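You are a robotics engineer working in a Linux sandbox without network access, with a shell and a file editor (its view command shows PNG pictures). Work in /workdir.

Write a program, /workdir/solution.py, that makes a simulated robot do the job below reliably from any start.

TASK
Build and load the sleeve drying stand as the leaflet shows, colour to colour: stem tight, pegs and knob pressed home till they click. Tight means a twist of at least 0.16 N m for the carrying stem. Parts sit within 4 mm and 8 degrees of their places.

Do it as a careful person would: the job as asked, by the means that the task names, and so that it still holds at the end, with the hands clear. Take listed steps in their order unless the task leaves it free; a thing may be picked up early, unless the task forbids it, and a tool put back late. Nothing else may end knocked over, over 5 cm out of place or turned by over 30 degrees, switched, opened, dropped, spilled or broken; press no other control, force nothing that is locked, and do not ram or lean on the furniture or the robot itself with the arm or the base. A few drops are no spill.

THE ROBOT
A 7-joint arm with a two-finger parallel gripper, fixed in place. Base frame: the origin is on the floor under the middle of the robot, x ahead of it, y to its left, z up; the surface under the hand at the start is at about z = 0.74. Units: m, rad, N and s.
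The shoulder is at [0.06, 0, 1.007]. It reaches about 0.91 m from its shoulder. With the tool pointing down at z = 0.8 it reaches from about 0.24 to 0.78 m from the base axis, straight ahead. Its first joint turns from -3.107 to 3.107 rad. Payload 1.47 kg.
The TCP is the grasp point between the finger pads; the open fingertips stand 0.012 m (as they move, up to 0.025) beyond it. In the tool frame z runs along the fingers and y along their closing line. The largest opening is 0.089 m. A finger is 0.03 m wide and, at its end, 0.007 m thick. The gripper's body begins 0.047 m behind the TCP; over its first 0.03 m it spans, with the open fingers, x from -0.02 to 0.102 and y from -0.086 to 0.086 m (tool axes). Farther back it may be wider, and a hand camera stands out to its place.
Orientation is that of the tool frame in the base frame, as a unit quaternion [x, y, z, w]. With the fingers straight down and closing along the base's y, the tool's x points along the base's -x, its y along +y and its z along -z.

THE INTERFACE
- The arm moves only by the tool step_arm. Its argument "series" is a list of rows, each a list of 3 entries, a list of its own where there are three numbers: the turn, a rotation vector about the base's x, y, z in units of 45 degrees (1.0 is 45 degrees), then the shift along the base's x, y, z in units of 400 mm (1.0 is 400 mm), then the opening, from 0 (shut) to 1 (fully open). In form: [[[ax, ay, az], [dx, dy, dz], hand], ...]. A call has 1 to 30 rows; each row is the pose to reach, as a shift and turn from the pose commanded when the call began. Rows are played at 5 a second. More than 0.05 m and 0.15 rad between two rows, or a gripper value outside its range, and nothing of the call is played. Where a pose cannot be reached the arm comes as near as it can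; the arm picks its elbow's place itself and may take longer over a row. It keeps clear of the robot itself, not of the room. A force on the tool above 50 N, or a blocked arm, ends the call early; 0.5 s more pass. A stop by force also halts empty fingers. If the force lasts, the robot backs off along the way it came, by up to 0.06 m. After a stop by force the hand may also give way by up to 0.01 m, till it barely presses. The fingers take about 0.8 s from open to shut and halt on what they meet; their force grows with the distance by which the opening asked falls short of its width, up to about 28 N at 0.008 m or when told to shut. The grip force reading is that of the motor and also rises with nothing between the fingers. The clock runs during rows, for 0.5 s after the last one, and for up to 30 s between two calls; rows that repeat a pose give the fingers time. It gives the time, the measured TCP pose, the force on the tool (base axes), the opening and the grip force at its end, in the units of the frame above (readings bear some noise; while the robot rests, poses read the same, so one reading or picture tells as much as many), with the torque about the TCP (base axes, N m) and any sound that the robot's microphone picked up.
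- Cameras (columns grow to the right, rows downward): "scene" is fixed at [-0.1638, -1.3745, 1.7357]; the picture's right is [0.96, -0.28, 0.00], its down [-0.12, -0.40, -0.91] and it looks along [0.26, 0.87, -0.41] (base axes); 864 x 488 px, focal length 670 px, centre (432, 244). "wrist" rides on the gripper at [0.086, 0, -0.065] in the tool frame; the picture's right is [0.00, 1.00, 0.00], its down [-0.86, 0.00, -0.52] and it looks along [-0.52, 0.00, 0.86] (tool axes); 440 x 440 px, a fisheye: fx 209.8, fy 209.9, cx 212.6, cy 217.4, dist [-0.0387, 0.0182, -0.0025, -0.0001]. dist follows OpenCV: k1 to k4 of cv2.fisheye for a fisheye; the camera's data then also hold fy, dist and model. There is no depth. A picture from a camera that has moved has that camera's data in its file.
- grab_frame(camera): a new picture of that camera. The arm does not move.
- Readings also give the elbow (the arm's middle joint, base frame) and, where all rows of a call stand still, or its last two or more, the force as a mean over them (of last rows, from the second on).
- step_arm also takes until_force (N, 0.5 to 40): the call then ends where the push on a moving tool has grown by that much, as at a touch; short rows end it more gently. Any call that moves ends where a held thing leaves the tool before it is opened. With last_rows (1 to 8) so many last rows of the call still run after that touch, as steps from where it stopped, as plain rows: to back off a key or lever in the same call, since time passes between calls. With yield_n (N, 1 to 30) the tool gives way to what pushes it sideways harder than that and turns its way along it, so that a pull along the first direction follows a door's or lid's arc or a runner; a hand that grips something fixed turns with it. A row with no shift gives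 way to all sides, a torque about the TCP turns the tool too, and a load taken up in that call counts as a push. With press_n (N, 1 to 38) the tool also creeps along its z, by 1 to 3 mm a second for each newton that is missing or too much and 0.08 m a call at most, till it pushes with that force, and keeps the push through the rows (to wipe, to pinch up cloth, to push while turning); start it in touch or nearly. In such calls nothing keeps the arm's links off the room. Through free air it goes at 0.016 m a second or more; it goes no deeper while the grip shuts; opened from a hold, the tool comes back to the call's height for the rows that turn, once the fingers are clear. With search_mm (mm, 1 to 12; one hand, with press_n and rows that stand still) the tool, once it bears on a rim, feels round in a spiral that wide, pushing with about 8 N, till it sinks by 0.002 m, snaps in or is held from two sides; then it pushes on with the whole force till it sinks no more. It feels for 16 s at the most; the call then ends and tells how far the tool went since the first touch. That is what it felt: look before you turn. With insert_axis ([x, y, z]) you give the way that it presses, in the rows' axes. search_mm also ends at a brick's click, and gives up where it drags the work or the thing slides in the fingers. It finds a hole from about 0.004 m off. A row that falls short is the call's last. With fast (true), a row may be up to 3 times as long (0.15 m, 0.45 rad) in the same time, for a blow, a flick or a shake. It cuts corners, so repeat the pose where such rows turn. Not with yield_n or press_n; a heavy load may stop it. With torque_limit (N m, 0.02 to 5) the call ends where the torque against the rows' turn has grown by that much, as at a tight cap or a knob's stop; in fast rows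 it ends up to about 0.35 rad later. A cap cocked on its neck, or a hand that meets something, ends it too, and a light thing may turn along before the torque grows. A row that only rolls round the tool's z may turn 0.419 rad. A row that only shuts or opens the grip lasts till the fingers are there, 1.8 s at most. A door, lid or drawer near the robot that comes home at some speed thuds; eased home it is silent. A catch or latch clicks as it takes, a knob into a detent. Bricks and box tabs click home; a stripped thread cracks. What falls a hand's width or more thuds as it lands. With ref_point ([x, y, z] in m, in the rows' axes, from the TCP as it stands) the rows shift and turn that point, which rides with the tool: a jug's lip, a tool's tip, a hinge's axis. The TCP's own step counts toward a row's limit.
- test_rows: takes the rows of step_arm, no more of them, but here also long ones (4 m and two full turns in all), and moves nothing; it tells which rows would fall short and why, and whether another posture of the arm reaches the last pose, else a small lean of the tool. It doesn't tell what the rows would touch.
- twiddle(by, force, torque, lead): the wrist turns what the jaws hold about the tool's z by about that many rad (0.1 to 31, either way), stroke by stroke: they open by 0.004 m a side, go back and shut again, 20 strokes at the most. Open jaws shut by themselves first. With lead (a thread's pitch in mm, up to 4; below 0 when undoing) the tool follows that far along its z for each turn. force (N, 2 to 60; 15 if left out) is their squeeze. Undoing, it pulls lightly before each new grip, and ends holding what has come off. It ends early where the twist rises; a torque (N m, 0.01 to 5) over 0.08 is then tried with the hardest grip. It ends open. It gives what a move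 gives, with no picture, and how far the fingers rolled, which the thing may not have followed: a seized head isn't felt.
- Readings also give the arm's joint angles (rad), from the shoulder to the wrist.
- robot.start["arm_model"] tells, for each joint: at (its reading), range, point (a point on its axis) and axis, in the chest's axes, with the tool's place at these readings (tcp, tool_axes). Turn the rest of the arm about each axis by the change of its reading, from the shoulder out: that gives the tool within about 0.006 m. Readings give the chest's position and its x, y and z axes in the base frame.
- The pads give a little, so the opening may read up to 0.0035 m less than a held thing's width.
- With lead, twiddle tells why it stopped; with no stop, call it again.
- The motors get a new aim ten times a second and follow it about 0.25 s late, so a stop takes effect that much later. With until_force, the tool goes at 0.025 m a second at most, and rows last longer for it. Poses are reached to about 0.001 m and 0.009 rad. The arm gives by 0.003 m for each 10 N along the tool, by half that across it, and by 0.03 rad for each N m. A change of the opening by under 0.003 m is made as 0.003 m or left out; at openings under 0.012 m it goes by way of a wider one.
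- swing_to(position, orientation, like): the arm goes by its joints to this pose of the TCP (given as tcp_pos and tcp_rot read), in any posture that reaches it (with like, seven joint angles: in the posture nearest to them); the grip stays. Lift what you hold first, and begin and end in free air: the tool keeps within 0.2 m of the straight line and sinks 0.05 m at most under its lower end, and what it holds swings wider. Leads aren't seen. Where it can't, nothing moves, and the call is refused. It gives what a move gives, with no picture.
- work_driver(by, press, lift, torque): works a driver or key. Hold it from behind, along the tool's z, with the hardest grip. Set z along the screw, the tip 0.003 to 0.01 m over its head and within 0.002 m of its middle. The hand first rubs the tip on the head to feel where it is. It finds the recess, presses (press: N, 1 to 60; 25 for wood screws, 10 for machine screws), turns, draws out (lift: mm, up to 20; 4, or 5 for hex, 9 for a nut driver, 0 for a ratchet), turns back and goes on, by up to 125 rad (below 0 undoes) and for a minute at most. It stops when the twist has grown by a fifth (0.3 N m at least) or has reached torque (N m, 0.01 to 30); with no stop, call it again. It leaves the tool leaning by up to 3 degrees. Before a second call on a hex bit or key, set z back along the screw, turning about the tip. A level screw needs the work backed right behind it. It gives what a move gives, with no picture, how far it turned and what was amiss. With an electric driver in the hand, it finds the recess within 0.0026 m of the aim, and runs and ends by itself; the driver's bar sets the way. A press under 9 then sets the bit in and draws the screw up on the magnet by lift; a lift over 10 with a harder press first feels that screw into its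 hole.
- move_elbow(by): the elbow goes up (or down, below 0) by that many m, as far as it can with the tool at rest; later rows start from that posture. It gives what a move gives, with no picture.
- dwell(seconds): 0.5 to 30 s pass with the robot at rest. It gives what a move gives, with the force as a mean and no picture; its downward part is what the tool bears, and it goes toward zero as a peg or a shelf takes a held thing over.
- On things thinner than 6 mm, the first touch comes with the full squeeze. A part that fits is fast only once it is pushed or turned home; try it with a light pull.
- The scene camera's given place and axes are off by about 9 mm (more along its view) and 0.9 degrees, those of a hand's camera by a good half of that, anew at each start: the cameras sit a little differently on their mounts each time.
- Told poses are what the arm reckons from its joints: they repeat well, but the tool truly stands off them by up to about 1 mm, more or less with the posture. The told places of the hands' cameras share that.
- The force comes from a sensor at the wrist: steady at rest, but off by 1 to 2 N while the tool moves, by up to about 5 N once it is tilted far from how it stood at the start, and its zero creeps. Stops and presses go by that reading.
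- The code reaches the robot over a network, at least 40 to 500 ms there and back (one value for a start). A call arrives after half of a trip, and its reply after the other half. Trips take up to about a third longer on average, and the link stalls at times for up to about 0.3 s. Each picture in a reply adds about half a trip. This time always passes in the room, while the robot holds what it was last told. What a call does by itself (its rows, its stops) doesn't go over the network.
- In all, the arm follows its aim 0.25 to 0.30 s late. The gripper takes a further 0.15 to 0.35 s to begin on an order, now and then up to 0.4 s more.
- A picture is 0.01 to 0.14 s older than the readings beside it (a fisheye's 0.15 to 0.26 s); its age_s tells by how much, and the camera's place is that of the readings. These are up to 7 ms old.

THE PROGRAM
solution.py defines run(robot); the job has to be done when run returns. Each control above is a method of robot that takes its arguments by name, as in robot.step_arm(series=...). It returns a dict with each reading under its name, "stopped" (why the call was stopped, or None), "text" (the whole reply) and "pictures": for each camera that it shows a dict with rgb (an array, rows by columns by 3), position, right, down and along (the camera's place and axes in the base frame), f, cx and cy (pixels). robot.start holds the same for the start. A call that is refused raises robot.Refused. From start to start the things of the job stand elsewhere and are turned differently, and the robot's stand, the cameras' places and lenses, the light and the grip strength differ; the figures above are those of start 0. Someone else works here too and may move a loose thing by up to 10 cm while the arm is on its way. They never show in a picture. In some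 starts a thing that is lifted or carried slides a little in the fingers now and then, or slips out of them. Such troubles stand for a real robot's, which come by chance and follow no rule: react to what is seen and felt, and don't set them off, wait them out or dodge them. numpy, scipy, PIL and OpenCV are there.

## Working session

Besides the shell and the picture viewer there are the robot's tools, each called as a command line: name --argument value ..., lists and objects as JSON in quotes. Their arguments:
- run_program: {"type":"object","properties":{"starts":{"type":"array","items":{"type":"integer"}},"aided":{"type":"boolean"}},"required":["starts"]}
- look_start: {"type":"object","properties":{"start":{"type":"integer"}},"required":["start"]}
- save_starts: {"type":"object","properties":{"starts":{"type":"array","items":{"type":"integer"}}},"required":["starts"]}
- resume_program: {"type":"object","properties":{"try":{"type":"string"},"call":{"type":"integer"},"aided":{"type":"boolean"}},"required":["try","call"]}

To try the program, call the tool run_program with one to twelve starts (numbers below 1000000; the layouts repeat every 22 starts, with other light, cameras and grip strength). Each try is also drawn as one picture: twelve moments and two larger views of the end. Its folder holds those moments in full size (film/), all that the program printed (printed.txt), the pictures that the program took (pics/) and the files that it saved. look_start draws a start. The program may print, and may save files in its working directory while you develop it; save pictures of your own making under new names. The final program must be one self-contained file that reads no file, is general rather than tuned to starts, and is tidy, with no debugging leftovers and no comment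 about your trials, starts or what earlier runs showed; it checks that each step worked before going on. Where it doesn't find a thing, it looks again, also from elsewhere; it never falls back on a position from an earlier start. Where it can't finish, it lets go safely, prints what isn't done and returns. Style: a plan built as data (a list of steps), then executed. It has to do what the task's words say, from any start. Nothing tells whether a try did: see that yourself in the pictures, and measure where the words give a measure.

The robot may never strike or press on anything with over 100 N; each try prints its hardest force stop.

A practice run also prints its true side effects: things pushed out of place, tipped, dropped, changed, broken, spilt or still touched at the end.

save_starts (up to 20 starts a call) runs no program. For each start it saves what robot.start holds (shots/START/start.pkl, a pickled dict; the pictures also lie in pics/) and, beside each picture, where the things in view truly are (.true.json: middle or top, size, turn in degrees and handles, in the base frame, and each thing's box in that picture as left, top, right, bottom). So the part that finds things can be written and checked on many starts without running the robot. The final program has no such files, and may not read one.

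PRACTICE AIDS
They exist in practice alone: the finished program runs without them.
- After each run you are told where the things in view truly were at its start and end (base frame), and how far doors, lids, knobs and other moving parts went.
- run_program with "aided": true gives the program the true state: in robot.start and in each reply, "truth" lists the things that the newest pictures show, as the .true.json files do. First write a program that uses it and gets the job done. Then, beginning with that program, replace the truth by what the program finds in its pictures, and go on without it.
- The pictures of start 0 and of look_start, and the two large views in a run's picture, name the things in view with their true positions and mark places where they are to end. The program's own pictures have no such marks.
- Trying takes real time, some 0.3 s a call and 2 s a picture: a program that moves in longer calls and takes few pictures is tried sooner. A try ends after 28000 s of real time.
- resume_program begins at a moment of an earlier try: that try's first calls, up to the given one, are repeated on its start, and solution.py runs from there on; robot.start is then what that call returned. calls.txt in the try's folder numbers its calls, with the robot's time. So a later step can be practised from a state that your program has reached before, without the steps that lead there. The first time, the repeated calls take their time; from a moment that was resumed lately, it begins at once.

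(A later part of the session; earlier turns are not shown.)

```bash
cd /workdir; cat src/c_camera.py src/d_shapes.py
```

```text
# ------------------------------------------------------------------------------- pictures

@dataclass
class Lens:
    """What has been learnt about the wrist camera: turn, shift, focal length, middle, bend."""
    errors: np.ndarray = field(default_factory=lambda: np.zeros(10))
    balance: np.ndarray = field(default_factory=lambda: np.ones(3, np.float32))


class View:
    """A wrist picture with the geometry of the camera."""

    def __init__(self, picture, lens, tool, width, load=()):
        self.picture, self.lens, self.tool, self.heed = picture, lens, tool, 1
        self.rgb = cv2.GaussianBlur(picture["rgb"].astype(np.float32), (0, 0), 0.6)
        self.told = pose(picture["position"])
        self.told[:3, :3] = np.transpose([picture[name] for name in ("right", "down", "along")])
        self.adjust()
        rows, columns = self.rgb.shape[:2]
        rays = self.rays(grid(np.arange(0, rows, 2.0), np.arange(0, columns, 2.0))[..., ::-1])
        blocked = rays @ axis_of(self.frame) < np.cos(60 * DEG)
        for solid, grow in [(s, 2 * MM) for s in fingers(width) + list(load)] + [(HAND_BODY[0], 5 * MM)]:
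            blocked |= solid.at(tool).hides(self.eye, self.eye + rays, grow)
        self.free = cv2.resize(np.float32(~blocked), (columns, rows))

    def adjust(self):
        """Takes over the newest calibration."""
        errors, told = self.lens.errors, self.picture
        self.frame = self.told @ pose(errors[3:6], errors[:3])
        self.eye = place_of(self.frame)
        self.focal = np.array([told["f"], told["fy"]]) * (1 + errors[6])
        self.middle = np.array([told["cx"], told["cy"]]) + errors[7:9]
        self.bend = np.r_[np.add(told["dist"], [errors[9], 0, 0, 0])[::-1], 1]
        self.maps = {}

    def project(self, points):
        local = (points - self.eye) @ self.frame[:3, :3]
        across = np.sqrt(local[..., 0] ** 2 + local[..., 1] ** 2) + 1e-12
        angle = np.arctan2(across, local[..., 2])
        scale = angle * np.polyval(self.bend, angle ** 2) / across
        return self.middle + self.focal * local[..., :2] * scale[..., None]

    def rays(self, pixels):
        flat = (pixels - self.middle) / self.focal
        angle = radius = norm(flat, axis=-1, keepdims=True)
        for _ in range(5):
            angle = radius / np.polyval(self.bend, angle ** 2)
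        return np.concatenate([unit(flat) * np.sin(angle), np.cos(angle)], -1) @ self.frame[:3, :3].T

    def on_level(self, pixels, height):
        rays = self.rays(pixels)
        return self.eye + rays * (height - self.eye[2]) / rays[..., 2:]

    def news_since(self, earlier):
        """A copy that heeds only the colours that have changed since an earlier view from this place."""
        rays = self.rays(grid(*map(np.arange, self.free.shape))[..., ::-1])
        now, before = np.log(self.rgb + 12), np.log(read(earlier.rgb, earlier.project(self.eye + 0.35 * rays)) + 12)
        before += np.median((now - before)[self.free > 0.9], 0)
        near = np.ones((3, 3))
        change = np.maximum(now - cv2.dilate(before, near), cv2.erode(before, near) - now).max(-1)
        news = copy(self)
        news.heed, news.maps = cv2.dilate(np.clip(cv2.blur(change, (3, 3)) / 0.06 - 0.5, 0, 1), np.ones((5, 5))), {}
        return news

    def likeness(self, colour):
        """For each pixel, from 0 to 1, how well it matches the named colour."""
        if colour not in self.maps:
            self.maps = {colour: likeness(self.rgb * self.lens.balance, colour) * self.heed}
        return self.maps[colour]

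    def hint(self, colour):
        """The likeness; for greys, only where it stands out from its surroundings."""
        if colour not in GREYS:
            return self.likeness(colour)
        around = cv2.medianBlur(self.picture["rgb"], 41).astype(np.float32)
        contrast = np.abs(np.log((self.rgb + 6) / (around + 6))).max(-1)
        return self.likeness(colour) * np.clip(contrast / 0.12 - 0.6, 0, 1)


def read(image, pixels, method=cv2.INTER_LINEAR):
    """The image's values at these pixel places; 0 outside it."""
    flat = pixels.reshape(-1, 2).astype(np.float32)
    block = np.resize(flat, (len(flat) // 256 + 1, 256, 2))
    values = cv2.remap(image, block, None, method).reshape((-1,) + image.shape[2:])
    return values[:len(flat)].reshape(pixels.shape[:-1] + image.shape[2:])


BOARD_RGB = np.array([150, 119, 82])
# Colours as ranges of: redness, log(red / green); warmth, log(green / blue);
# light, log(brightness / the board's); and depth, green - blue.
COLOURS = {
    "wood": dict(redness=(0.10, 0.36), warmth=(0.20, 0.62), light=(-0.9, 0.8)),
    "yellow": dict(redness=(0.0, 0.38), warmth=(0.33, 9), depth=(62, 999)),
    "green": dict(redness=(-0.6, 0.04), warmth=(0.14, 0.85), light=(-1.2, 9), depth=(0, 80)),
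    "blue": dict(redness=(-0.9, -0.02), warmth=(-0.7, 0.02), light=(-1.0, 9)),
    "pink": dict(redness=(0.2, 0.75), warmth=(-0.4, 0.14), light=(-1.2, 9)),
    "red": dict(redness=(0.56, 9), warmth=(0.0, 0.65), light=(-1.5, 9)),
    "pale": dict(redness=(-0.03, 0.19), warmth=(-0.04, 0.28), light=(-0.45, 9)),
    "dark": dict(redness=(-0.3, 0.2), warmth=(-0.3, 0.28), light=(-9, -0.2)),
    "steel": dict(redness=(-0.2, 0.4), warmth=(-0.2, 0.9), light=(-9, -0.12)),
    "shine": dict(redness=(-0.05, 0.17), warmth=(-0.06, 0.24), light=(-0.5, 9)),     # along lying steel
}
GREYS = ("pale", "steel", "shine")


def likeness(rgb, colour):
    red, green, blue = np.moveaxis(rgb + 6, -1, 0)
    measures = dict(redness=(np.log(red / green), 0.08), warmth=(np.log(green / blue), 0.12),
                    light=(np.log((rgb.max(-1) + 6) / 156), 0.25), depth=(green - blue, 20))
    inside = [np.minimum(measures[name][0] - low, high - measures[name][0]) / measures[name][1]
              for name, (low, high) in COLOURS[colour].items()]
    return np.clip(0.5 + np.min(inside, 0), 0, 1).astype(np.float32)


def colours_at(views, points):
    """The middle colour that the views show at each point, and where any of them sees it."""
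    pixels = [view.project(points) for view in views]
    seen = np.array([read(view.free, at) > 0.9 for view, at in zip(views, pixels)])
    colours = np.array([read(view.rgb, at) for view, at in zip(views, pixels)])
    colours[~seen] = 999
    middle = (np.maximum(seen.sum(0), 1) - 1) // 2
    median = np.take_along_axis(np.sort(colours, 0), middle[None, ..., None], 0)[0]
    return median * views[0].lens.balance, seen.any(0)


def find_rectangle(points, evidence, size, border):
    """The level rectangle with most evidence inside and least round it, and its score up to 1."""
    spacing = norm(points[1, 0] - points[0, 0])
    count = int((norm(size) / 2 + border) / spacing)
    offsets = grid(*[np.arange(-count, count + 1) * spacing] * 2)
    best = (None, -np.inf)
    for yaw in np.arange(-90, 90, 2) * DEG:
        beyond = (np.abs(offsets @ spin(Z, yaw)[:2, :2]) - np.divide(size, 2)).max(-1)
        inner, outer = beyond < 0, (beyond >= 0) & (beyond < border)
        kernel = np.float32(inner / inner.sum() - outer / outer.sum())
        scores = cv2.filter2D(np.float32(evidence), -1, kernel, borderType=cv2.BORDER_CONSTANT)
        if scores.max() > best[1]:
            best = (pose(points.reshape(-1, 3)[scores.argmax()], yaw * Z), scores.max())
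    return best


def find_board(views):
    points = grid(steps(0.1, 1.0, 0.01), steps(-0.8, 0.8, 0.01), [TABLE_Z + 0.009])[:, :, 0]
    colours, seen = colours_at(views, points)
    return find_rectangle(points, (likeness(colours, "wood") - 0.5) * seen, (0.34, 0.8), 0.035)


def grain(view, points):
    """The picture's fine pattern as it falls on these points, and where that is bare wood."""
    at = view.project(points)
    wood = cv2.morphologyEx(view.likeness("wood"), cv2.MORPH_CLOSE, np.ones((7, 7))) * view.free
    usable = (read(wood, at) > 0.5) & (norm(points - view.eye, axis=-1) < 0.42)
    level = read(np.log(view.rgb.mean(2) + 10), at, cv2.INTER_CUBIC)
    pattern = cv2.GaussianBlur(level, (0, 0), 1.2) - cv2.GaussianBlur(level, (0, 0), 3.6)
    return pattern, cv2.erode(np.uint8(usable), np.ones((9, 9)))


def grain_matches(views, board, reach, size=40):
    """Patches of wood grain seen twice: view and pixel of each sighting, and the match's weight."""
    points = grid(steps(-0.18, 0.18, MM), steps(-0.41, 0.41, MM), [0])[:, :, 0] @ board[:3, :3].T + place_of(board)
    patterns, usable = zip(*(grain(view, points) for view in views))
    for i, j in product(*(range(reach, n - size - reach, size * 2 // 3) for n in points.shape[:2])):
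        patch = np.s_[i:i + size, j:j + size]
        middle = points[patch].mean((0, 1))
        seeing = sorted((k for k in range(len(views)) if usable[k][patch].all()),
                        key=lambda k: norm(views[k].eye - middle))
        for k in seeing[1:]:
            scores = cv2.matchTemplate(patterns[k][i - reach:i + size + reach, j - reach:j + size + reach],
                                       patterns[seeing[0]][patch], cv2.TM_CCOEFF_NORMED)
            a, b = np.unravel_index(scores.argmax(), scores.shape)
            if scores[a, b] < 0.55 or min(a, b) == 0 or max(a, b) == 2 * reach:
                continue
            peak = scores[a - 1:a + 2, b - 1:b + 2].astype(float)
            slope = np.array([peak[2, 1] - peak[0, 1], peak[1, 2] - peak[1, 0]]) / 2
            skew = (peak[0, 2] + peak[2, 0] - peak[0, 0] - peak[2, 2]) / 4
            sharpness = np.array([[2 * peak[1, 1] - peak[0, 1] - peak[2, 1], skew],
                                  [skew, 2 * peak[1, 1] - peak[1, 0] - peak[1, 2]]])
            if np.linalg.eigvalsh(sharpness)[0] > 0.005:
                offset = np.array([a, b]) - reach + np.linalg.solve(sharpness, slope)
                yield ((seeing[0], k),
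                       (views[seeing[0]].project(middle), views[k].project(middle + board[:3, :2] @ offset * MM)),
                       np.linalg.cholesky(sharpness / 0.15).T @ board[:2, :2].T)


def calibrate(views, board):
    """Adjusts the lens till the views agree on the wood grain; returns the board at its true height."""
    lens, rough = views[0].lens, board
    colours, seen = colours_at(views, apply(board, box((-130, 130), (-350, 350), (0, 0)).skin(0.02)))
    lens.balance = np.float32(lens.balance * BOARD_RGB / np.median(colours[seen], 0))
    spread = np.array([0.01] * 3 + [0.005] * 3 + [0.02, 3, 3, 0.02, 0.005])

    def adopt(values):
        lens.errors = values[:10] * spread[:10]
        for view in views:
            view.adjust()
        return nudged(rough, Z * values[10] * spread[10])

    def disagreement(values):
        height, spots = place_of(adopt(values))[2], np.zeros(pixels.shape)
        for k, view in enumerate(views):
            spots[pairs == k] = view.on_level(pixels[pairs == k], height)[:, :2]
        return np.r_[(weights @ (spots[:, 0] - spots[:, 1])[..., None]).ravel() / (0.2 * MM), values]

    values = np.zeros(11)
    for reach in (12, 4):
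        matches = list(grain_matches(views, adopt(values), reach))
        if len(matches) < 30:
            raise Trouble("the board's grain is too faint to check the camera on")
        pairs, pixels, weights = map(np.array, zip(*matches))
        values = least_squares(disagreement, values, loss="soft_l1").x
    return adopt(values)


# ------------------------------------------------------------------------------- shapes

def turned_edges(profile, x=0, y=0):
    """Edges of a turned shape, from (radius, height) corners in mm, counted up the outside.

    Each row is a point, the normals of the two faces that meet there, and whether the edge
    shows as a crease; otherwise it shows only as an outline.
    """
    corners = np.array(profile, float)
    runs = unit(np.diff(corners, axis=0))
    rows = []
    for (radius, height), before, after in zip(corners[1:], runs, runs[1:]):
        if before[0] * after[1] > before[1] * after[0]:
            out = circle(int(12 + radius))
            faces = [out * run[1] - Z * run[0] for run in (before, after)]
            rows.append(np.c_[(out * radius + [x, y, height]) * MM, faces[0], faces[1], np.ones(len(out))])
    return np.vstack(rows)


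def square_edges(half_x, half_y, heights, outward=1, spacing=8):
    """Edges of a rectangular wall, in the same form; heights holds (height, up or down)."""
    rows = []
    for (height, facing), side, (out, run) in product(heights, (1, -1), ((X, Y), (Y, X))):
        half = np.array([half_x, half_y, 0])
        points = side * out * half + np.outer(steps(4 - run @ half, run @ half - 4, spacing), run) + Z * height
        rows.append(np.c_[points * MM, np.tile(np.r_[side * outward * out, facing * Z, 1], (len(points), 1))])
    return np.vstack(rows)


def outline_only(edges):
    return edges * np.r_[np.ones(9), 0]


@dataclass(eq=False)
class Shape:
    """What the camera and the hand need to know of a thing. Its origin is the middle of its base."""
    solids: list
    edges: np.ndarray
    drums: tuple = ()       # (radius, from, to) in mm of the round walls on its axis

    def at(self, frame):
        return [solid.at(frame) for solid in self.solids]

    def skin(self, spacing=6 * MM):
        return np.vstack([solid.skin(spacing) for solid in self.solids])

    @property
    def middle(self):
        return Z * max((top for _, _, top in self.drums), default=0) * MM / 2

    @property
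    def radius(self):
        return max(self.drums)[0] * MM

    def facing(self, eye):
        """Points on the edges that face an eye at this place, and the edges' directions."""
        points, first, second, crease = np.split(self.edges, [3, 6, 9], axis=1)
        fronts = sum((((eye - points) * face).sum(1) > 0).astype(int) for face in (first, second))
        shown = (fronts == 1) | ((fronts == 2) & (crease[:, 0] > 0))
        found = [(points[shown], unit(np.cross(first, second))[shown])]
        for (radius, low, high), side in product(self.drums, (1, -1)):
            if high - low > 8 and norm(eye[:2]) > radius * MM:
                bearing = np.arctan2(eye[1], eye[0]) + side * np.arccos(radius * MM / norm(eye[:2]))
                line = (np.outer(steps(low + 3, high - 3, 5), Z) + spin(Z, bearing)[:3, 0] * radius) * MM
                found.append((line, np.tile(Z, (len(line), 1))))
        return map(np.vstack, zip(*found))


def turned_shape(profile, drums):
    return Shape([drum(*measures) for measures in drums], turned_edges(profile), drums)


SOCKETS = [(36, 58), (36, -58), (-36, 58), (-36, -58)]
PLATE_HOLES = [(7, x, y) for x, y in SOCKETS] + [(4.5, x, y) for x in (-44, -22, 22, 44) for y in (-26, 26)]
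SPIGOTS = [(75, -170), (10, -290), (-60, -180), (-100, -300), (115, -340)]

BOARD = Shape(
    [box((-170, 170), (-400, 400), (-9, 0))] + [drum(*size, *at) for at in SPIGOTS for size in ((20, 0, 3), (6, 3, 15))],
    square_edges(170, 400, [(0, 1)], spacing=20))
FOOT = Shape(
    [box((-72, 72), (-100, 100), (0, 16)), drum(4, 16, 54)] + [drum(11.5, 16, 22, *at) for at in SOCKETS],
    np.vstack([square_edges(72, 100, [(16, 1), (0, -1)]), square_edges(69, 97, [(16, 1)], outward=-1)]
              + [turned_edges([(11.5, 9), (11.5, 22), (6.3, 22), (6.3, 9)], *at) for at in SOCKETS]))
PLATE = Shape(
    [box((-56, 56), (-84, 84), (0, 4)), drum(14, 4, 20)],
    np.vstack([outline_only(square_edges(56, 84, [(4, 1), (0, -1)])),
               turned_edges([(14, 4), (14, 20), (5, 20), (5, 4)])]
              + [outline_only(turned_edges([(r + 1, 4), (r, 4), (r, 0), (r + 1, 0)], x, y))
                 for r, x, y in PLATE_HOLES]),
    ((14, 4, 20),))
STEM = turned_shape([(0, 0), (9, 0), (9, 75), (13.3, 75), (13.3, 99), (4, 99), (4, 110), (0, 110)],
                    ((9, 0, 75), (13.3, 75, 99), (4, 99, 110)))
KNOB = turned_shape([(0, 0), (10.5, 0), (10.5, 16), (18, 16), (18, 25.6), (13, 31), (0, 31)],
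                    ((10.5, 0, 16), (18, 16, 25.6), (13.5, 25.6, 31)))
PEG = turned_shape([(0, 0), (6, 0), (6, 115), (0, 115)], ((6, 0, 115),))
COLLAR = turned_shape([(7, 5), (7, 0), (19, 0), (19, 10), (7, 10), (7, 5)], ((19, 0, 10),))
SLEEVE = turned_shape([(7.2, 9), (7.2, 0), (17.8, 0), (20, 2.2), (20, 97.8), (17.8, 100), (7.2, 100), (7.2, 9)],
                      ((20, 0, 100),))


# ------------------------------------------------------------------------------- measuring

def in_sight(view, points, solids, grow):
    seen = read(view.free, view.project(points)) > 0.9
    for solid in solids:
        seen &= ~solid.hides(view.eye, points, grow)
    return seen


def edge_hits(view, shape, frame, blockers, reach):
    """Looks across the shape's edges for those in the picture.

    Gives the edge points in the shape's frame, the pixels found, the edges' normals in the
    picture, and for which points an edge was found.
    """
    local, runs = shape.facing(apply(inv(frame), view.eye[None])[0])
    points = apply(frame, local)
    seen = in_sight(view, points, shape.at(frame), -0.8 * MM) & in_sight(view, points, blockers, -0.5 * MM)
    local, points, runs = local[seen], points[seen], runs[seen] @ frame[:3, :3].T
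    pixels = view.project(points)
    along = unit(view.project(points + 0.1 * MM * runs) - pixels)
    normals = along[:, ::-1] * [1, -1]
    offsets = np.arange(-reach - 1, reach + 1.01, 0.5)
    across = pixels[:, None] + offsets[:, None] * normals[:, None]
    colours = np.sqrt(sum(read(view.rgb, across + k * along[:, None]) for k in (-1, 0, 1)) / 3 + 4)
    change = norm(colours[:, 2:] - colours[:, :-2], axis=2)
    left, centre, right = change[:, :-2], change[:, 1:-1], change[:, 2:]
    peaks = (centre >= left) & (centre > right) & (centre > 0.3)
    merit = peaks * np.sqrt(centre) * np.exp(-0.5 * (offsets[2:-2] / reach) ** 2)
    best = (np.arange(len(merit)), merit.argmax(1))
    fraction = (left - right)[best] / np.minimum((left + right - 2 * centre)[best], -1e-9) / 4
    return local, pixels + (offsets[2:-2][best[1]] + fraction)[:, None] * normals, normals, peaks[best]


def fit(views, shape, frame, leeway, blockers=(), reaches=(4, 3, 2, 1.5, 1.5), axes=None):
    """Moves the shape till its edges lie on those in the pictures.

    Leeway is how far it may well be off, in mm and degrees along and round the axes of the given
    frame. A turned shape's girth is left a little free, since it tells the distance badly.
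    Returns the frame, the share of the edges in sight that agree, and their number.
    """
    leeway = np.multiply(leeway, [MM] * 3 + [DEG] * 3)
    axes = pose(apply(frame, shape.middle[None])[0]) if axes is None else axes
    girth = 0.4 * MM / shape.radius * np.array([1, 1, 0]) * (shape is not PLATE) if shape.drums else 0 * Z

    def moved(values):
        return axes @ pose(values[..., :3] * leeway[:3], values[..., 3:6] * leeway[3:]) @ inv(axes) @ frame

    values, trials = np.zeros(7), np.vstack([np.zeros(7), 1e-3 * np.eye(7)])
    for reach in reaches:
        misses, total = [], 0
        for view in views:
            local, pixels, normals, found = edge_hits(view, shape, moved(values), blockers, reach)
            points = apply(moved(values + trials), local * (1 + (values + trials)[:, 6:, None] * girth))
            misses.append(((view.project(points) - pixels) * normals).sum(2)[:, found])
            total += len(found)
        misses = np.hstack(misses)
        rates, change = (misses[1:] - misses[0]) / 1e-3, np.zeros(7)
        for _ in range(5):
            left = misses[0] + change @ rates
            weights = 1 / (1 + (left / (0.25 * reach)) ** 2) / (0.3 ** 2 * (1 + total / len(views) / 30))
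            change = -np.linalg.solve((rates * weights) @ rates.T + np.eye(7), (rates * weights) @ misses[0] + values)
        values = values + change
    return moved(values), (np.abs(misses[0] + change @ rates) < 0.8).sum() / (total + 3), total


def nearest(views, point, count):
    """The closest views that have the point in their free field."""
    seeing = [view for view in views
              if read(view.free, view.project(point[None]))[0] > 0.9 and norm(view.eye - point) < 0.6]
    return sorted(seeing, key=lambda view: norm(view.eye - point))[:count]


def silhouette(shape, frames, eye):
    """For each pose, points on the shape's outline, the ways out from them, and which lie on either side."""
    if shape is PLATE:
        rim = square_edges(56, 84, [(2, 1)], spacing=30)
        out = rim[:, 3:6] @ np.swapaxes(frames[:, :3, :3], 1, 2)
        return apply(frames, rim[:, :3]), out, np.c_[rim[:, 3] != 0, rim[:, 4] != 0]
    middles, axes = apply(frames, shape.middle[None]), axis_of(frames)[:, None]
    rings = np.array([(radius, z) for radius, *ends in shape.drums for z in ends])
    walls = [(radius, z) for radius, low, high in shape.drums for z in steps(low, high, 20)[1:-1]] * 2
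    ways = np.vstack([circle(10), np.repeat([Y, -Y], len(walls) // 2, axis=0)])
    sight = unit(middles - eye)
    side = unit(np.cross(axes, sight))
    out = ways[:, :1] * np.cross(sight, side) + ways[:, 1:2] * side
    rise = (out * axes).sum(-1, keepdims=True)
    rims = rings[(np.sqrt(np.abs(1 - rise ** 2)) * rings[:, 0] + rise * rings[:, 1]).argmax(-1)] * MM
    rims[:, 10:] = np.reshape(walls, (-1, 2)) * MM
    edge = place_of(frames)[:, None] + rims[..., :1] * unit(out - rise * axes) + rims[..., 1:] * axes
    return edge, out, np.c_[ways[:, 1] > -0.1, ways[:, 1] < 0.1]


def outline_score(views, shape, colour, frames, blockers=(), depth=3 * MM):
    """From 0 to 1 for each pose of a shape: its colour lies just inside the outline, and not outside."""
    total, weight = 0, 0
    if colour == "steel" and abs(axis_of(frames[0])[2]) < 0.7:
        colour, depth = "shine", max(depth, 5.5 * MM)
    for view in views:
        edge, out, sides = silhouette(shape, frames, view.eye)
        step = max(depth, 2.2 * norm(place_of(frames[0]) - view.eye) / view.focal[0])
        inside = edge - min(step, 0.7 * shape.radius) * out
        inner, outer = view.project(inside), view.project(edge + step * out)
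        seen = np.minimum(read(view.free, inner), read(view.free, outer))
        for solid in blockers:
            seen *= ~solid.hides(view.eye, inside, 0)
        contrast = np.abs(np.log((read(view.rgb, inner) + 6) / (read(view.rgb, outer) + 6))).max(-1)
        differs = np.clip(contrast / 0.2 - 0.2, 0, 1)
        if colour not in GREYS:
            differs = np.maximum(0.5 * differs, 1 - read(view.likeness(colour), outer))
        halves = (seen * read(view.likeness(colour), inner) * differs) @ sides / (seen @ sides + 0.01)
        total += np.sqrt(halves.prod(1)) * seen.mean(1)
        weight += seen.mean(1)
    return total / np.maximum(weight, 0.3 * len(views))


def frame_along(shape, middle, axis):
    return pose(middle, unit(np.cross(Z, axis) + 1e-9 * X) * angle_between(Z, axis)) @ pose(-shape.middle)


def end_for_end(shape, frames):
    return frames @ pose(2 * shape.middle, np.pi * X)


def climb(views, shape, colour, frame, blockers):
    """Improves a rough pose by random trials; returns its frame and outline score."""
    random = np.random.default_rng(0)
    count, size = 120, norm(shape.skin() - shape.middle, axis=1).max()
    frames = frame @ pose([shape.middle])
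    for spread in np.array([14, 14, 10, 10, 7, 7, 5] * (shape is PLATE) + [6, 4, 3, 2, 1.3]) * MM:
        shifts, turns = random.normal(0, spread, (2, count, 3))
        changes = pose(shifts * [0.7, 0.7, max(0.7, 0.2 * shape.middle[2] / shape.radius)], turns / size)
        frames = np.vstack([frames, frames[random.integers(len(frames), size=count)] @ changes])
        depth = max(min(3 * MM, 1 * MM + spread), 0.7 * spread)
        scores = outline_score(views, shape, colour, frames @ pose(-shape.middle), blockers, depth)
        frames = frames[np.argsort(-scores)[:8]]
    return frames[0] @ pose(-shape.middle), scores.max()


def colour_votes(views, colour, cells):
    """For each cell of a grid, the share of the views that see this colour there."""
    votes, seen = np.zeros((2,) + cells.shape[:-1], np.float32)
    for view in views:
        hint = view.hint(colour)
        for k, layer in enumerate(cells):
            at = view.project(layer)
            weight = read(view.free, at) * (norm(layer - view.eye, axis=-1) < 0.55)
            votes[k] += weight * read(hint, at)
            seen[k] += weight
    return votes / (np.maximum(seen, 2) + 0.3)


def sightings(views, shape, colour, low, high, blockers):
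    """Rough poses of a turned shape of this colour within a box, upright ones first."""
    random = np.random.default_rng(0)
    spacing = np.clip(0.3 * shape.radius, 4 * MM, 6 * MM)
    cells = grid(*(np.arange(a, b, spacing, dtype=np.float32) for a, b in zip(low, high)))
    votes = colour_votes(views, colour, cells)
    votes[votes > 0.2] *= clearance(blockers, cells[votes > 0.2]) > 0
    chance = (votes[votes > 0.2] - 0.2).astype(float) ** 2
    if not len(chance):
        return

    def merit_of(middles, axes):
        side = unit(np.cross(axes, Z + 1e-3 * X))
        ways = np.array([side, np.cross(axes, side), -side, -np.cross(axes, side)])

        def vote(height, radius):
            points = middles + axes * (height * MM - shape.middle[2]) + ways * radius * MM
            return map_coordinates(votes, np.moveaxis((points - low) / spacing, -1, 0), order=1).mean(0)

        rings = [(radius, z) for radius, *ends in shape.drums for z in steps(*ends, 25)]
        merit = sum(vote(z, 0.4 * radius) - vote(z, radius + 9) for radius, z in rings) / len(rings)
        return merit - 0.2 * vote(2 * shape.middle[2] / MM + 12, 0)

    for wobble, count in ((0, 4 * (colour != "shine")), (1, 8 * (colour != "steel"))):
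        middles = cells[votes > 0.2][random.choice(len(chance), 15000 + 15000 * wobble, p=chance / chance.sum())]
        axes = unit(1e-6 * Z + wobble * random.normal(size=middles.shape) * [1, 1, 0.5])
        merit = merit_of(middles, axes)
        for spread in (1, 0.6, 0.3):
            keep = np.argsort(-merit)[:len(merit) // 8]
            slides, shifts, turns = random.normal(0, spread, (3, 4, len(keep), 3))
            new_middles = np.vstack(middles[keep] + 0.4 * shape.middle[2] * slides[..., :1] * axes[keep] + spacing * shifts)
            new_axes = np.vstack(unit(axes[keep] + 0.2 * wobble * turns))
            middles, axes = np.vstack([middles[keep], new_middles]), np.vstack([axes[keep], new_axes])
            merit = np.r_[merit[keep], merit_of(new_middles, new_axes)]
        for _ in range(count):
            best = merit.argmax()
            if merit[best] > 0.08:
                frame = frame_along(shape, middles[best], axes[best])
                merit[clearance(shape.at(frame), middles) < 0.012] = 0
                yield frame
```

```bash
cd /workdir; cat src/e_world.py
```

```text
# ------------------------------------------------------------------------------- the things on the table

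@dataclass(eq=False)
class Kind:
    """A kind of part. Measures are in mm; seat, rest and entry are heights of its base over the foot's."""
    name: str
    shape: Shape
    width: float        # across the grip
    zone: tuple         # the stretch of its axis where it is gripped
    seat: float         # when it is home
    rest: float         # when it is put on, before it is screwed or pressed
    entry: float        # where it begins to engage
    slide: float = 0    # how far above its rest it may be let go
    either_end: bool = False


KINDS = {kind.name: kind for kind in (
    Kind("plate", PLATE, 28, (4, 20), seat=22, rest=22, entry=54),
    Kind("stem", STEM, 27, (75, 99), seat=42, rest=47, entry=54),
    Kind("knob", KNOB, 36, (16, 25.6), seat=142, rest=143, entry=152),
    Kind("peg", PEG, 12, (0, 115), seat=8, rest=9, entry=26, either_end=True),
    Kind("collar", COLLAR, 38, (0, 10), seat=26.5, rest=26.5, entry=123, slide=50, either_end=True),
    Kind("sleeve", SLEEVE, 40, (3, 97), seat=36.5, rest=36.5, entry=123, slide=35, either_end=True),
)}
MARK_COLOURS = ("yellow", "green", "pink", "blue")


@dataclass(eq=False)
class Part:
    kind: Kind
    colour: str
    frame: np.ndarray = None    # None while it is not known where it is
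    last_seen: np.ndarray = None
    sure: float = 0
    studied: bool = False       # measured from close by
    mounted: bool = False
    fast: bool = False          # clicked home or screwed tight
    turned: float = 0           # how far it has been screwed on

    @property
    def name(self):
        return f"{self.colour} {self.kind.name}" if self.colour in MARK_COLOURS else self.kind.name

    @property
    def shape(self):
        return self.kind.shape

    @property
    def middle(self):
        return apply(self.frame, self.shape.middle[None])[0]

    def lose(self):
        self.last_seen, self.frame, self.studied = self.middle, None, False


def uprightness(kind, frame):
    """The cosine of a part's tilt."""
    return min(abs(axis_of(frame)[2]) if kind.either_end else axis_of(frame)[2], 1)


def in_fingers(part, view, expected, height_known):
    """The held part's frame as this view shows it.

    One view cannot tell a slide down from a slide sideways well. Unless a touch has told the
    part's height, it is taken to have slid mainly along the fingers.
    """
    axes, shape = view.tool @ pose(0.012 * Z), part.shape
    sway = 1 + 4 * np.sin(lean_of(axes)) + 3 * height_known
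    leeway = np.array([1, 0.5, 4, 0.3, sway, 0])
    if height_known:
        across = unit(axes[:3, 1] * [1, 1, 0])
        axes[:3, :3], leeway = np.c_[np.cross(across, Z), across, Z], np.array([3, 0.5, 0.8, 0.3, sway, 0])
    if shape is PLATE:
        return fit([view], shape, expected, leeway + [0, 0, 0, 0, 0, 3], (), (8, 5, 3, 2, 1.5, 1.5), axes)[0]
    slides = grid(steps(-3, 3, 0.6), [0], steps(-3, 3, 0.4), [0], steps(-6, 6, 0.7), [0]).reshape(-1, 6)
    frames = axes @ pose((slides * leeway)[:, :3] * MM, (slides * leeway)[:, 3:] * DEG) @ inv(axes) @ expected
    rough = frames[(outline_score([view], shape, part.colour, frames) - 0.04 * norm(slides, axis=1)).argmax()]
    near, far = (fit([view], shape, frame, leeway, (), (5, 3, 2, 1.5, 1.5), axes) for frame in (expected, rough))
    frame, ends = (far if far[1] > near[1] + 0.08 else near)[0], np.outer([0, 2], shape.middle)
    if norm(view.project(apply(frame, ends)) - view.project(apply(expected, ends)), axis=1).max() > 2.2:
        return frame
    return fit([view], shape, expected, (0.6, 0.5, 0, 0.3, 0.3 * sway, 0), (), (2, 1.5, 1.5), axes)[0]


def find_leaflet(views, board):
    """A solid round the leaning leaflet: its plane is the one on which the views agree about the print."""
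    random = np.random.default_rng(0)
    views = nearest(views, apply(board, np.array([[0.26, 0, 0.06]]))[0], 7)
    prints = []
    for view in views:
        light = (view.rgb * view.lens.balance).min(2)
        paper = cv2.morphologyEx(light, cv2.MORPH_CLOSE, np.ones((45, 45)))
        prints.append(cv2.GaussianBlur(np.clip(1 - light / (paper + 1), 0, 0.6) * (paper > 140), (0, 0), 1))

    def planes(guesses):
        x, y, yaw, lean = guesses.T
        return board @ pose(np.c_[x, y, 0 * x - 0.009], np.outer(yaw, Z)) @ spin(Y, lean)

    def discord(guesses):
        sheets = apply(planes(guesses), grid([0], steps(-0.2, 0.2, 0.01), steps(0.01, 0.2, 0.01)).reshape(-1, 3))
        pixels = [view.project(sheets) for view in views]
        seen = np.array([read(view.free, at) for view, at in zip(views, pixels)])
        ink = np.array([read(image, at) for image, at in zip(prints, pixels)])
        seen /= seen.sum(0) + 0.5
        mean = (seen * ink).sum(0)
        return (2 * (seen * np.abs(ink - mean)).sum(0) - mean).mean(1)

    guesses = np.array([[0.24, 0, 0, 30 * DEG]])
    for turn in range(10):
        count = 150 if turn else 800
        changes = random.normal(size=(count, 4)) * [0.05, 0.08, 0.1, 0.05] * 0.7 ** turn
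        guesses = np.vstack([guesses, guesses[random.integers(len(guesses), size=count)] + changes])
        guesses = guesses.clip([0.15, -0.13, -0.3, 22 * DEG], [0.38, 0.13, 0.3, 40 * DEG])
        guesses = guesses[np.argsort(np.concatenate([discord(some) for some in batches(guesses, 80)]))[:8]]
    plane, across = planes(guesses)[0], np.arange(-0.34, 0.341, 0.005)
    colours, _ = colours_at(views, apply(plane, grid([0], across, steps(0.01, 0.2, 0.005))[0]))
    sides = np.sqrt(np.median(norm(colours[2:] - colours[:-2], axis=2).clip(0, 60), axis=1))
    plane = plane @ pose(Y * across[(sides[:-84] + sides[84:]).argmax() + 43])
    return box((0, 90), (-215, 215), (0, 310)).at(plane)


class World:
    """Where everything is believed to be."""

    def __init__(self):
        self.board = self.foot = self.leaflet = None
        self.fixtures, self.clutter = [], []
        self.sockets = {}
        self.parts = [Part(KINDS[kind], colour) for kind, colours in (
            ("plate", ["dark"]), ("sleeve", MARK_COLOURS), ("collar", MARK_COLOURS), ("knob", ["red"]),
            ("peg", ["pale"] * 4), ("stem", ["steel"])) for colour in colours]

    def solids(self, *without):
        things = [part.shape.at(part.frame) for part in self.parts if part.frame is not None and part not in without]
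        return sum(things, self.fixtures + ([] if self.foot is None else FOOT.at(self.foot)))

    def floors_under(self, part):
        """The table, the board and any slab beneath the part; and all other solids."""
        solids = self.solids(part)
        floor = [k < 2 or (not solid.round and solid is not self.leaflet and solid.hides(part.middle, part.middle - Z, 0))
                 for k, solid in enumerate(solids)]
        return list(compress(solids, floor)), list(compress(solids, np.logical_not(floor)))

    def airspace(self):
        """What a swing keeps clear of: all that is known, and the height of an upright part anywhere."""
        return self.solids() + [box((150, 1300), (-900, 900), (0, TABLE_Z / MM + (115 if self.fixtures else 160)))]

    def learn_fixtures(self, views, board):
        self.board = fit(views, BOARD, board, (15, 15, 0, 0, 0, 3), reaches=(12, 8, 4, 2, 1.5))[0]
        table = box((-600, 800), (-900, 900), (-100, -9))
        self.leaflet = find_leaflet(views, self.board)
        self.fixtures = [table.at(self.board)] + BOARD.at(self.board) + [self.leaflet]
        self.clutter = [box((175, 600), (-600, 600), (-9, 62)).at(self.board)]

    def note_holders(self):
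        """Pegs that stand, stand in holders."""
        self.fixtures += [drum(12, 0, 20).at(self.standing(part.middle)) for part in self.parts
                          if part.shape is PEG and part.frame is not None and abs(axis_of(part.frame)[2]) > 0.99]

    def bench(self, spacing, height):
        """A level grid over the board and the table round it."""
        x, y, z = place_of(self.board)
        return grid(steps(x - 0.23, x + 0.33, spacing), steps(y - 0.55, y + 0.55, spacing), [z + height])[:, :, 0]

    def find_foot(self, views):
        points = self.bench(0.004, 0.008)
        colours, seen = colours_at(views, points)
        on_board = self.fixtures[1].distance(points) < 0.01
        top, _ = find_rectangle(points, (0.5 - likeness(colours, "wood")) * seen * on_board, (0.144, 0.2), 0.02)
        mounted, fits = [part for part in self.parts if part.mounted], []
        for rough in [nudged(top, -0.008 * Z)] + ([] if self.foot is None else [self.foot]):
            cover = [solid for part in mounted for solid in part.shape.at(rough @ inv(self.foot) @ part.frame)]
            fits.append(fit(nearest(views, place_of(rough), 8) or views, FOOT, rough, (5, 5, 0.5, 0, 0, 3),
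                            cover, (6, 4, 3, 2, 1.5, 1.5)))
        foot, agreement, _ = max(fits, key=lambda found: found[1])
        note("  find_foot", [round(float(f[1]), 2) for f in fits], place_of(foot) / MM, turn_between(np.eye(4), foot)[2] / DEG, [t["centre"] for t in TRUTH if "foot" in t["name"]])  # DEV
        if agreement < 0.35:
            raise Trouble("the stand's foot was not found")
        for part in mounted:
            part.frame = foot @ inv(self.foot) @ part.frame
        self.foot = foot

    def read_marks(self, views):
        """Which socket belongs to which colour, by the marks on the foot's rim."""
        spots = np.array([[(np.sign(x) * 70.5, y + along, 16) for along in range(-12, 13, 3)] for x, y in SOCKETS])
        colours, _ = colours_at(nearest(views, place_of(self.foot), 6), apply(self.foot, spots * MM))
        match = np.array([likeness(colours, colour).mean(1) for colour in MARK_COLOURS])
        order = max(permutations(range(4)), key=lambda order: match[range(4), order].sum())
        if np.sort(match[range(4), order])[1] < 0.3:
            raise Trouble("the colour marks on the foot could not be read")
        self.sockets = {colour: SOCKETS[k] for colour, k in zip(MARK_COLOURS, order)}

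    def blockers(self, part, middle):
        """What may hide the part from the camera."""
        return [solid for solid in self.solids(part)[2:] if solid.distance(middle) < 0.15 and solid.half[2] > 1.6 * MM]

    def judge(self, part, views, frame, leeway, reaches=(3, 2, 1.5, 1.5)):
        """Fits the part from a rough pose; returns the frame, and from 0 to 1 how sure that is."""
        middle = apply(frame, part.shape.middle[None])[0]
        views, blockers = nearest(views, middle, 6), self.blockers(part, middle)
        if not views:
            return frame, 0
        frame, agreement, _ = fit(views, part.shape, frame, leeway, blockers, reaches)
        outline = outline_score(views, part.shape, part.colour, frame[None], blockers, 2.5 * MM)[0]
        if DEBUG: print('      agreement %.2f outline %.2f'%(agreement,outline))  # DEV
        return frame, agreement if part.shape is PLATE else (agreement + 2 * outline) / 3

    def standing(self, middle):
        """A part's frame if it stood upright at that place, on the board or the table."""
        level = place_of(self.board)[2]
        on_board = self.fixtures[1].distance(np.r_[middle[:2], level]) < 1e-6
        return pose(np.r_[middle[:2], level - (0 if on_board else 0.009)])

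    def over_foot(self, point):
        return (np.abs(apply(inv(self.foot), point[None])[0, :2]) < FOOT.solids[0].half[:2]).all()

    def poses_near(self, part, views, rough):
        """Fitted poses with their merits: left free, and standing if that is nearly as good."""
        middle = apply(rough, part.shape.middle[None])[0]
        seeing = nearest(views, middle, 6)
        yield self.judge(part, views, rough, (3, 3, 3, 3, 3, 3), (6, 4, 3, 2, 1.5, 1.5))
        if part.shape is PLATE and self.over_foot(middle):
            frame = self.plate_on_stud(seeing or views, self.foot)
            yield frame, self.judge(part, views, frame, (1, 1, 2, 1, 1, 1))[1] + 0.03
        starts = [rough] + [end_for_end(part.shape, rough)] * (part.shape in (STEM, KNOB))
        for start in starts if seeing else []:
            frame, score = climb(seeing, part.shape, part.colour, start, self.blockers(part, middle))
            if score > 0.25:
                frame, sure = self.judge(part, views, frame, (3, 3, 3, 8, 8, 8), (4, 3, 2, 1.5, 1.5))
                yield frame, sure
                centre = apply(frame, part.shape.middle[None])[0]
                if part.shape is not PLATE:
                    stood, tilt = self.standing(centre), 0
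                    if self.over_foot(centre):
                        stood, tilt = pose(np.r_[centre[:2], place_of(self.foot)[2] + part.kind.rest * MM]), 3
                    frame, sure = self.judge(part, views, stood, (3, 3, 0.6, tilt, tilt, 0))
                    yield frame, sure + 0.03

    def plate_sightings(self, views):
        for height in (0.004, 0.026, 0.05):
            points = self.bench(0.004, height)
            colours, seen = colours_at(views, points)
            yield find_rectangle(points, (likeness(colours, "dark") - 0.5) * seen, (0.112, 0.168), 0.015)[0]

    def plausible(self, part, frame):
        """Whether the part would rest on something there, and not lie within it."""
        others = [solid for solid in self.solids(part) if solid is not self.leaflet]
        skin, middle = apply(frame, part.shape.skin()), apply(frame, part.shape.middle[None])[0]
        gaps, upright = clearance(others, skin), uprightness(part.kind, frame)
        borne = clearance(others, skin - (0.45 * part.shape.radius + 1.5 * MM) * Z).min() < 0
        propped = gaps[skin[:, 2] > middle[2]].min() < 5 * MM or (self.over_foot(middle) and upright > 0.8)
        steady = propped or upright > 0.97 or abs(upright) < 0.35
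        sunk = (gaps < -3 * MM).mean() > (0.25 if part.shape is PEG and upright > 0.95 else 0.08)
        within = (clearance(others + [self.leaflet], 0.6 * skin + 0.4 * middle) < -1 * MM).mean() > 0.3
        return borne and (steady or part.colour not in GREYS) and not sunk and not within

    def search(self, part, views, around=None, reach=1.0, least=0.45):
        """Looks for the part in these views, within reach of a place if one is given."""
        corners = self.bench(2, 0)
        low, high = corners[0, 0] - 0.008 * Z, corners[-1, -1] + 0.18 * Z
        if around is not None:
            low, high = np.maximum(low, around - reach), np.minimum(high, around + reach)
        colours = ("shine", "steel") if part.shape is STEM else (part.colour,)
        found = [sightings(views, part.shape, colour, low, high, self.solids(part)) for colour in colours]
        known = [] if part.frame is None else [part.frame]
        part.frame, best = None, least
        for rough in chain(known, *([self.plate_sightings(views)] if part.shape is PLATE else found)):
            for frame, sure in self.poses_near(part, views, rough):
                if DEBUG: print('   cand',part.name,apply(frame,part.shape.middle[None])[0].round(3),axis_of(frame).round(2),'%.2f'%sure,self.plausible(part, frame))  # DEV
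                if sure > best and self.plausible(part, frame):
                    part.frame, best = frame, sure
            if best > (0.8 if part.colour in GREYS else 0.68):
                break
        part.sure, part.studied = best, reach < 0.1
        note('search', part.name, 'sure %.2f' % best, *([] if part.frame is None else [part.middle / MM, axis_of(part.frame), truth_of(part)])) if len(self.fixtures) > 13 else 0  # DEV
        return part.frame is not None

    def notice_changes(self, views, *without):
        """Marks as lost the loose parts that these views should show and do not, and returns them."""
        gone = []
        for part in self.parts:
            if part.frame is None or part.mounted or part in without:
                continue
            blockers, skin = self.blockers(part, part.middle), apply(part.frame, part.shape.skin(0.015))
            clear = [view for view in nearest(views, part.middle, 6) if norm(view.eye - part.middle) < 0.36
                     and in_sight(view, skin, blockers, 2 * MM).mean() > 0.7]
            if clear and self.judge(part, clear, part.frame, (1, 1, 1, 1, 1, 1), (2, 1.5))[1] < 0.33:
                note("  gone?", part.name, truth_of(part))  # DEV
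                part.lose()
                gone.append(part)
        return gone

    def seat_in_view(self, view, seat, trust):
        """The correction that takes a seat to where this view shows it; None if the foot seems to have moved."""
        cover = [solid for part in self.parts if part.frame is not None for solid in part.shape.at(part.frame)]
        near = fit([view], FOOT, self.foot, (1, 1, 0, 0, 0, 0.3), cover, (3, 2, 1.5, 1.5))
        far = fit([view], FOOT, self.foot, (4, 4, 0, 0, 0, 2), cover, (8, 5, 3, 2, 1.5, 1.5))
        foot, agreement, count = far if far[1] > near[1] + 0.05 and near[2] > 40 else near
        moved = norm(apply(foot, FOOT.edges[:, :3]) - apply(self.foot, FOOT.edges[:, :3]), axis=1).max()
        note("  moved %.1f %.2f %.2f" % (moved / MM, near[1], far[1]))  # DEV
        if count > 40 and (agreement < 0.25 or moved > 2.5 * MM) and not trust:
            return None
        correction, shift = foot @ inv(self.foot), np.zeros(3)
        note("  foot", "%.2f %d" % (agreement, count), (place_of(correction @ seat) - place_of(seat)) / MM)  # DEV
        for part in self.parts:
            if part.mounted and part.shape in (PEG, STEM) and norm((place_of(part.frame) - place_of(seat))[:2]) < 0.01:
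                expected, top = correction @ part.frame, 2 * part.shape.middle[None]
                frame, agreement, count = fit([view], part.shape, expected, (0, 0, 0, 0.5, 0.5, 0),
                                              self.blockers(part, part.middle), (3, 2, 1.5, 1.5), pose(place_of(expected)))
                note("  post", "%.2f %d" % (agreement, count), (apply(frame, top) - apply(expected, top))[0] / MM)  # DEV
                if agreement > 0.4 and count > 15:
                    shift = (apply(frame, top) - apply(expected, top))[0]
        return pose(shift) @ correction

    def plate_on_stud(self, views, foot):
        """The plate's frame if it sits on the stud, round which it may have turned."""
        plate = self.parts[0]
        frames = foot @ pose(plate.kind.seat * MM * Z) @ spin(Z, steps(-90, 90, 1) * DEG)
        blockers = self.blockers(plate, place_of(foot))
        scores = outline_score(views, PLATE, plate.colour, frames, blockers, 2 * MM)
        rough = frames[(scores + 0.08 * (np.arange(181) == 90)).argmax()]
        return fit(views, PLATE, rough, (0.7, 0.7, 0, 0, 0, 2), blockers)[0]

    def free_spot(self, part):
        """A place on the board with room round it, well within the arm's reach."""
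        spots = apply(self.board, grid(steps(-0.12, 0.12, 0.02), steps(-0.33, 0.33, 0.02), [0]).reshape(-1, 3))
        room = np.min([solid.distance(spots + 0.01 * Z) for solid in self.solids(part)[2:]], 0)
        merit = np.minimum(room, 0.11) - 0.25 * np.abs(norm(spots[:, :2], axis=1) - 0.48)
        return spots[merit.argmax()]
```

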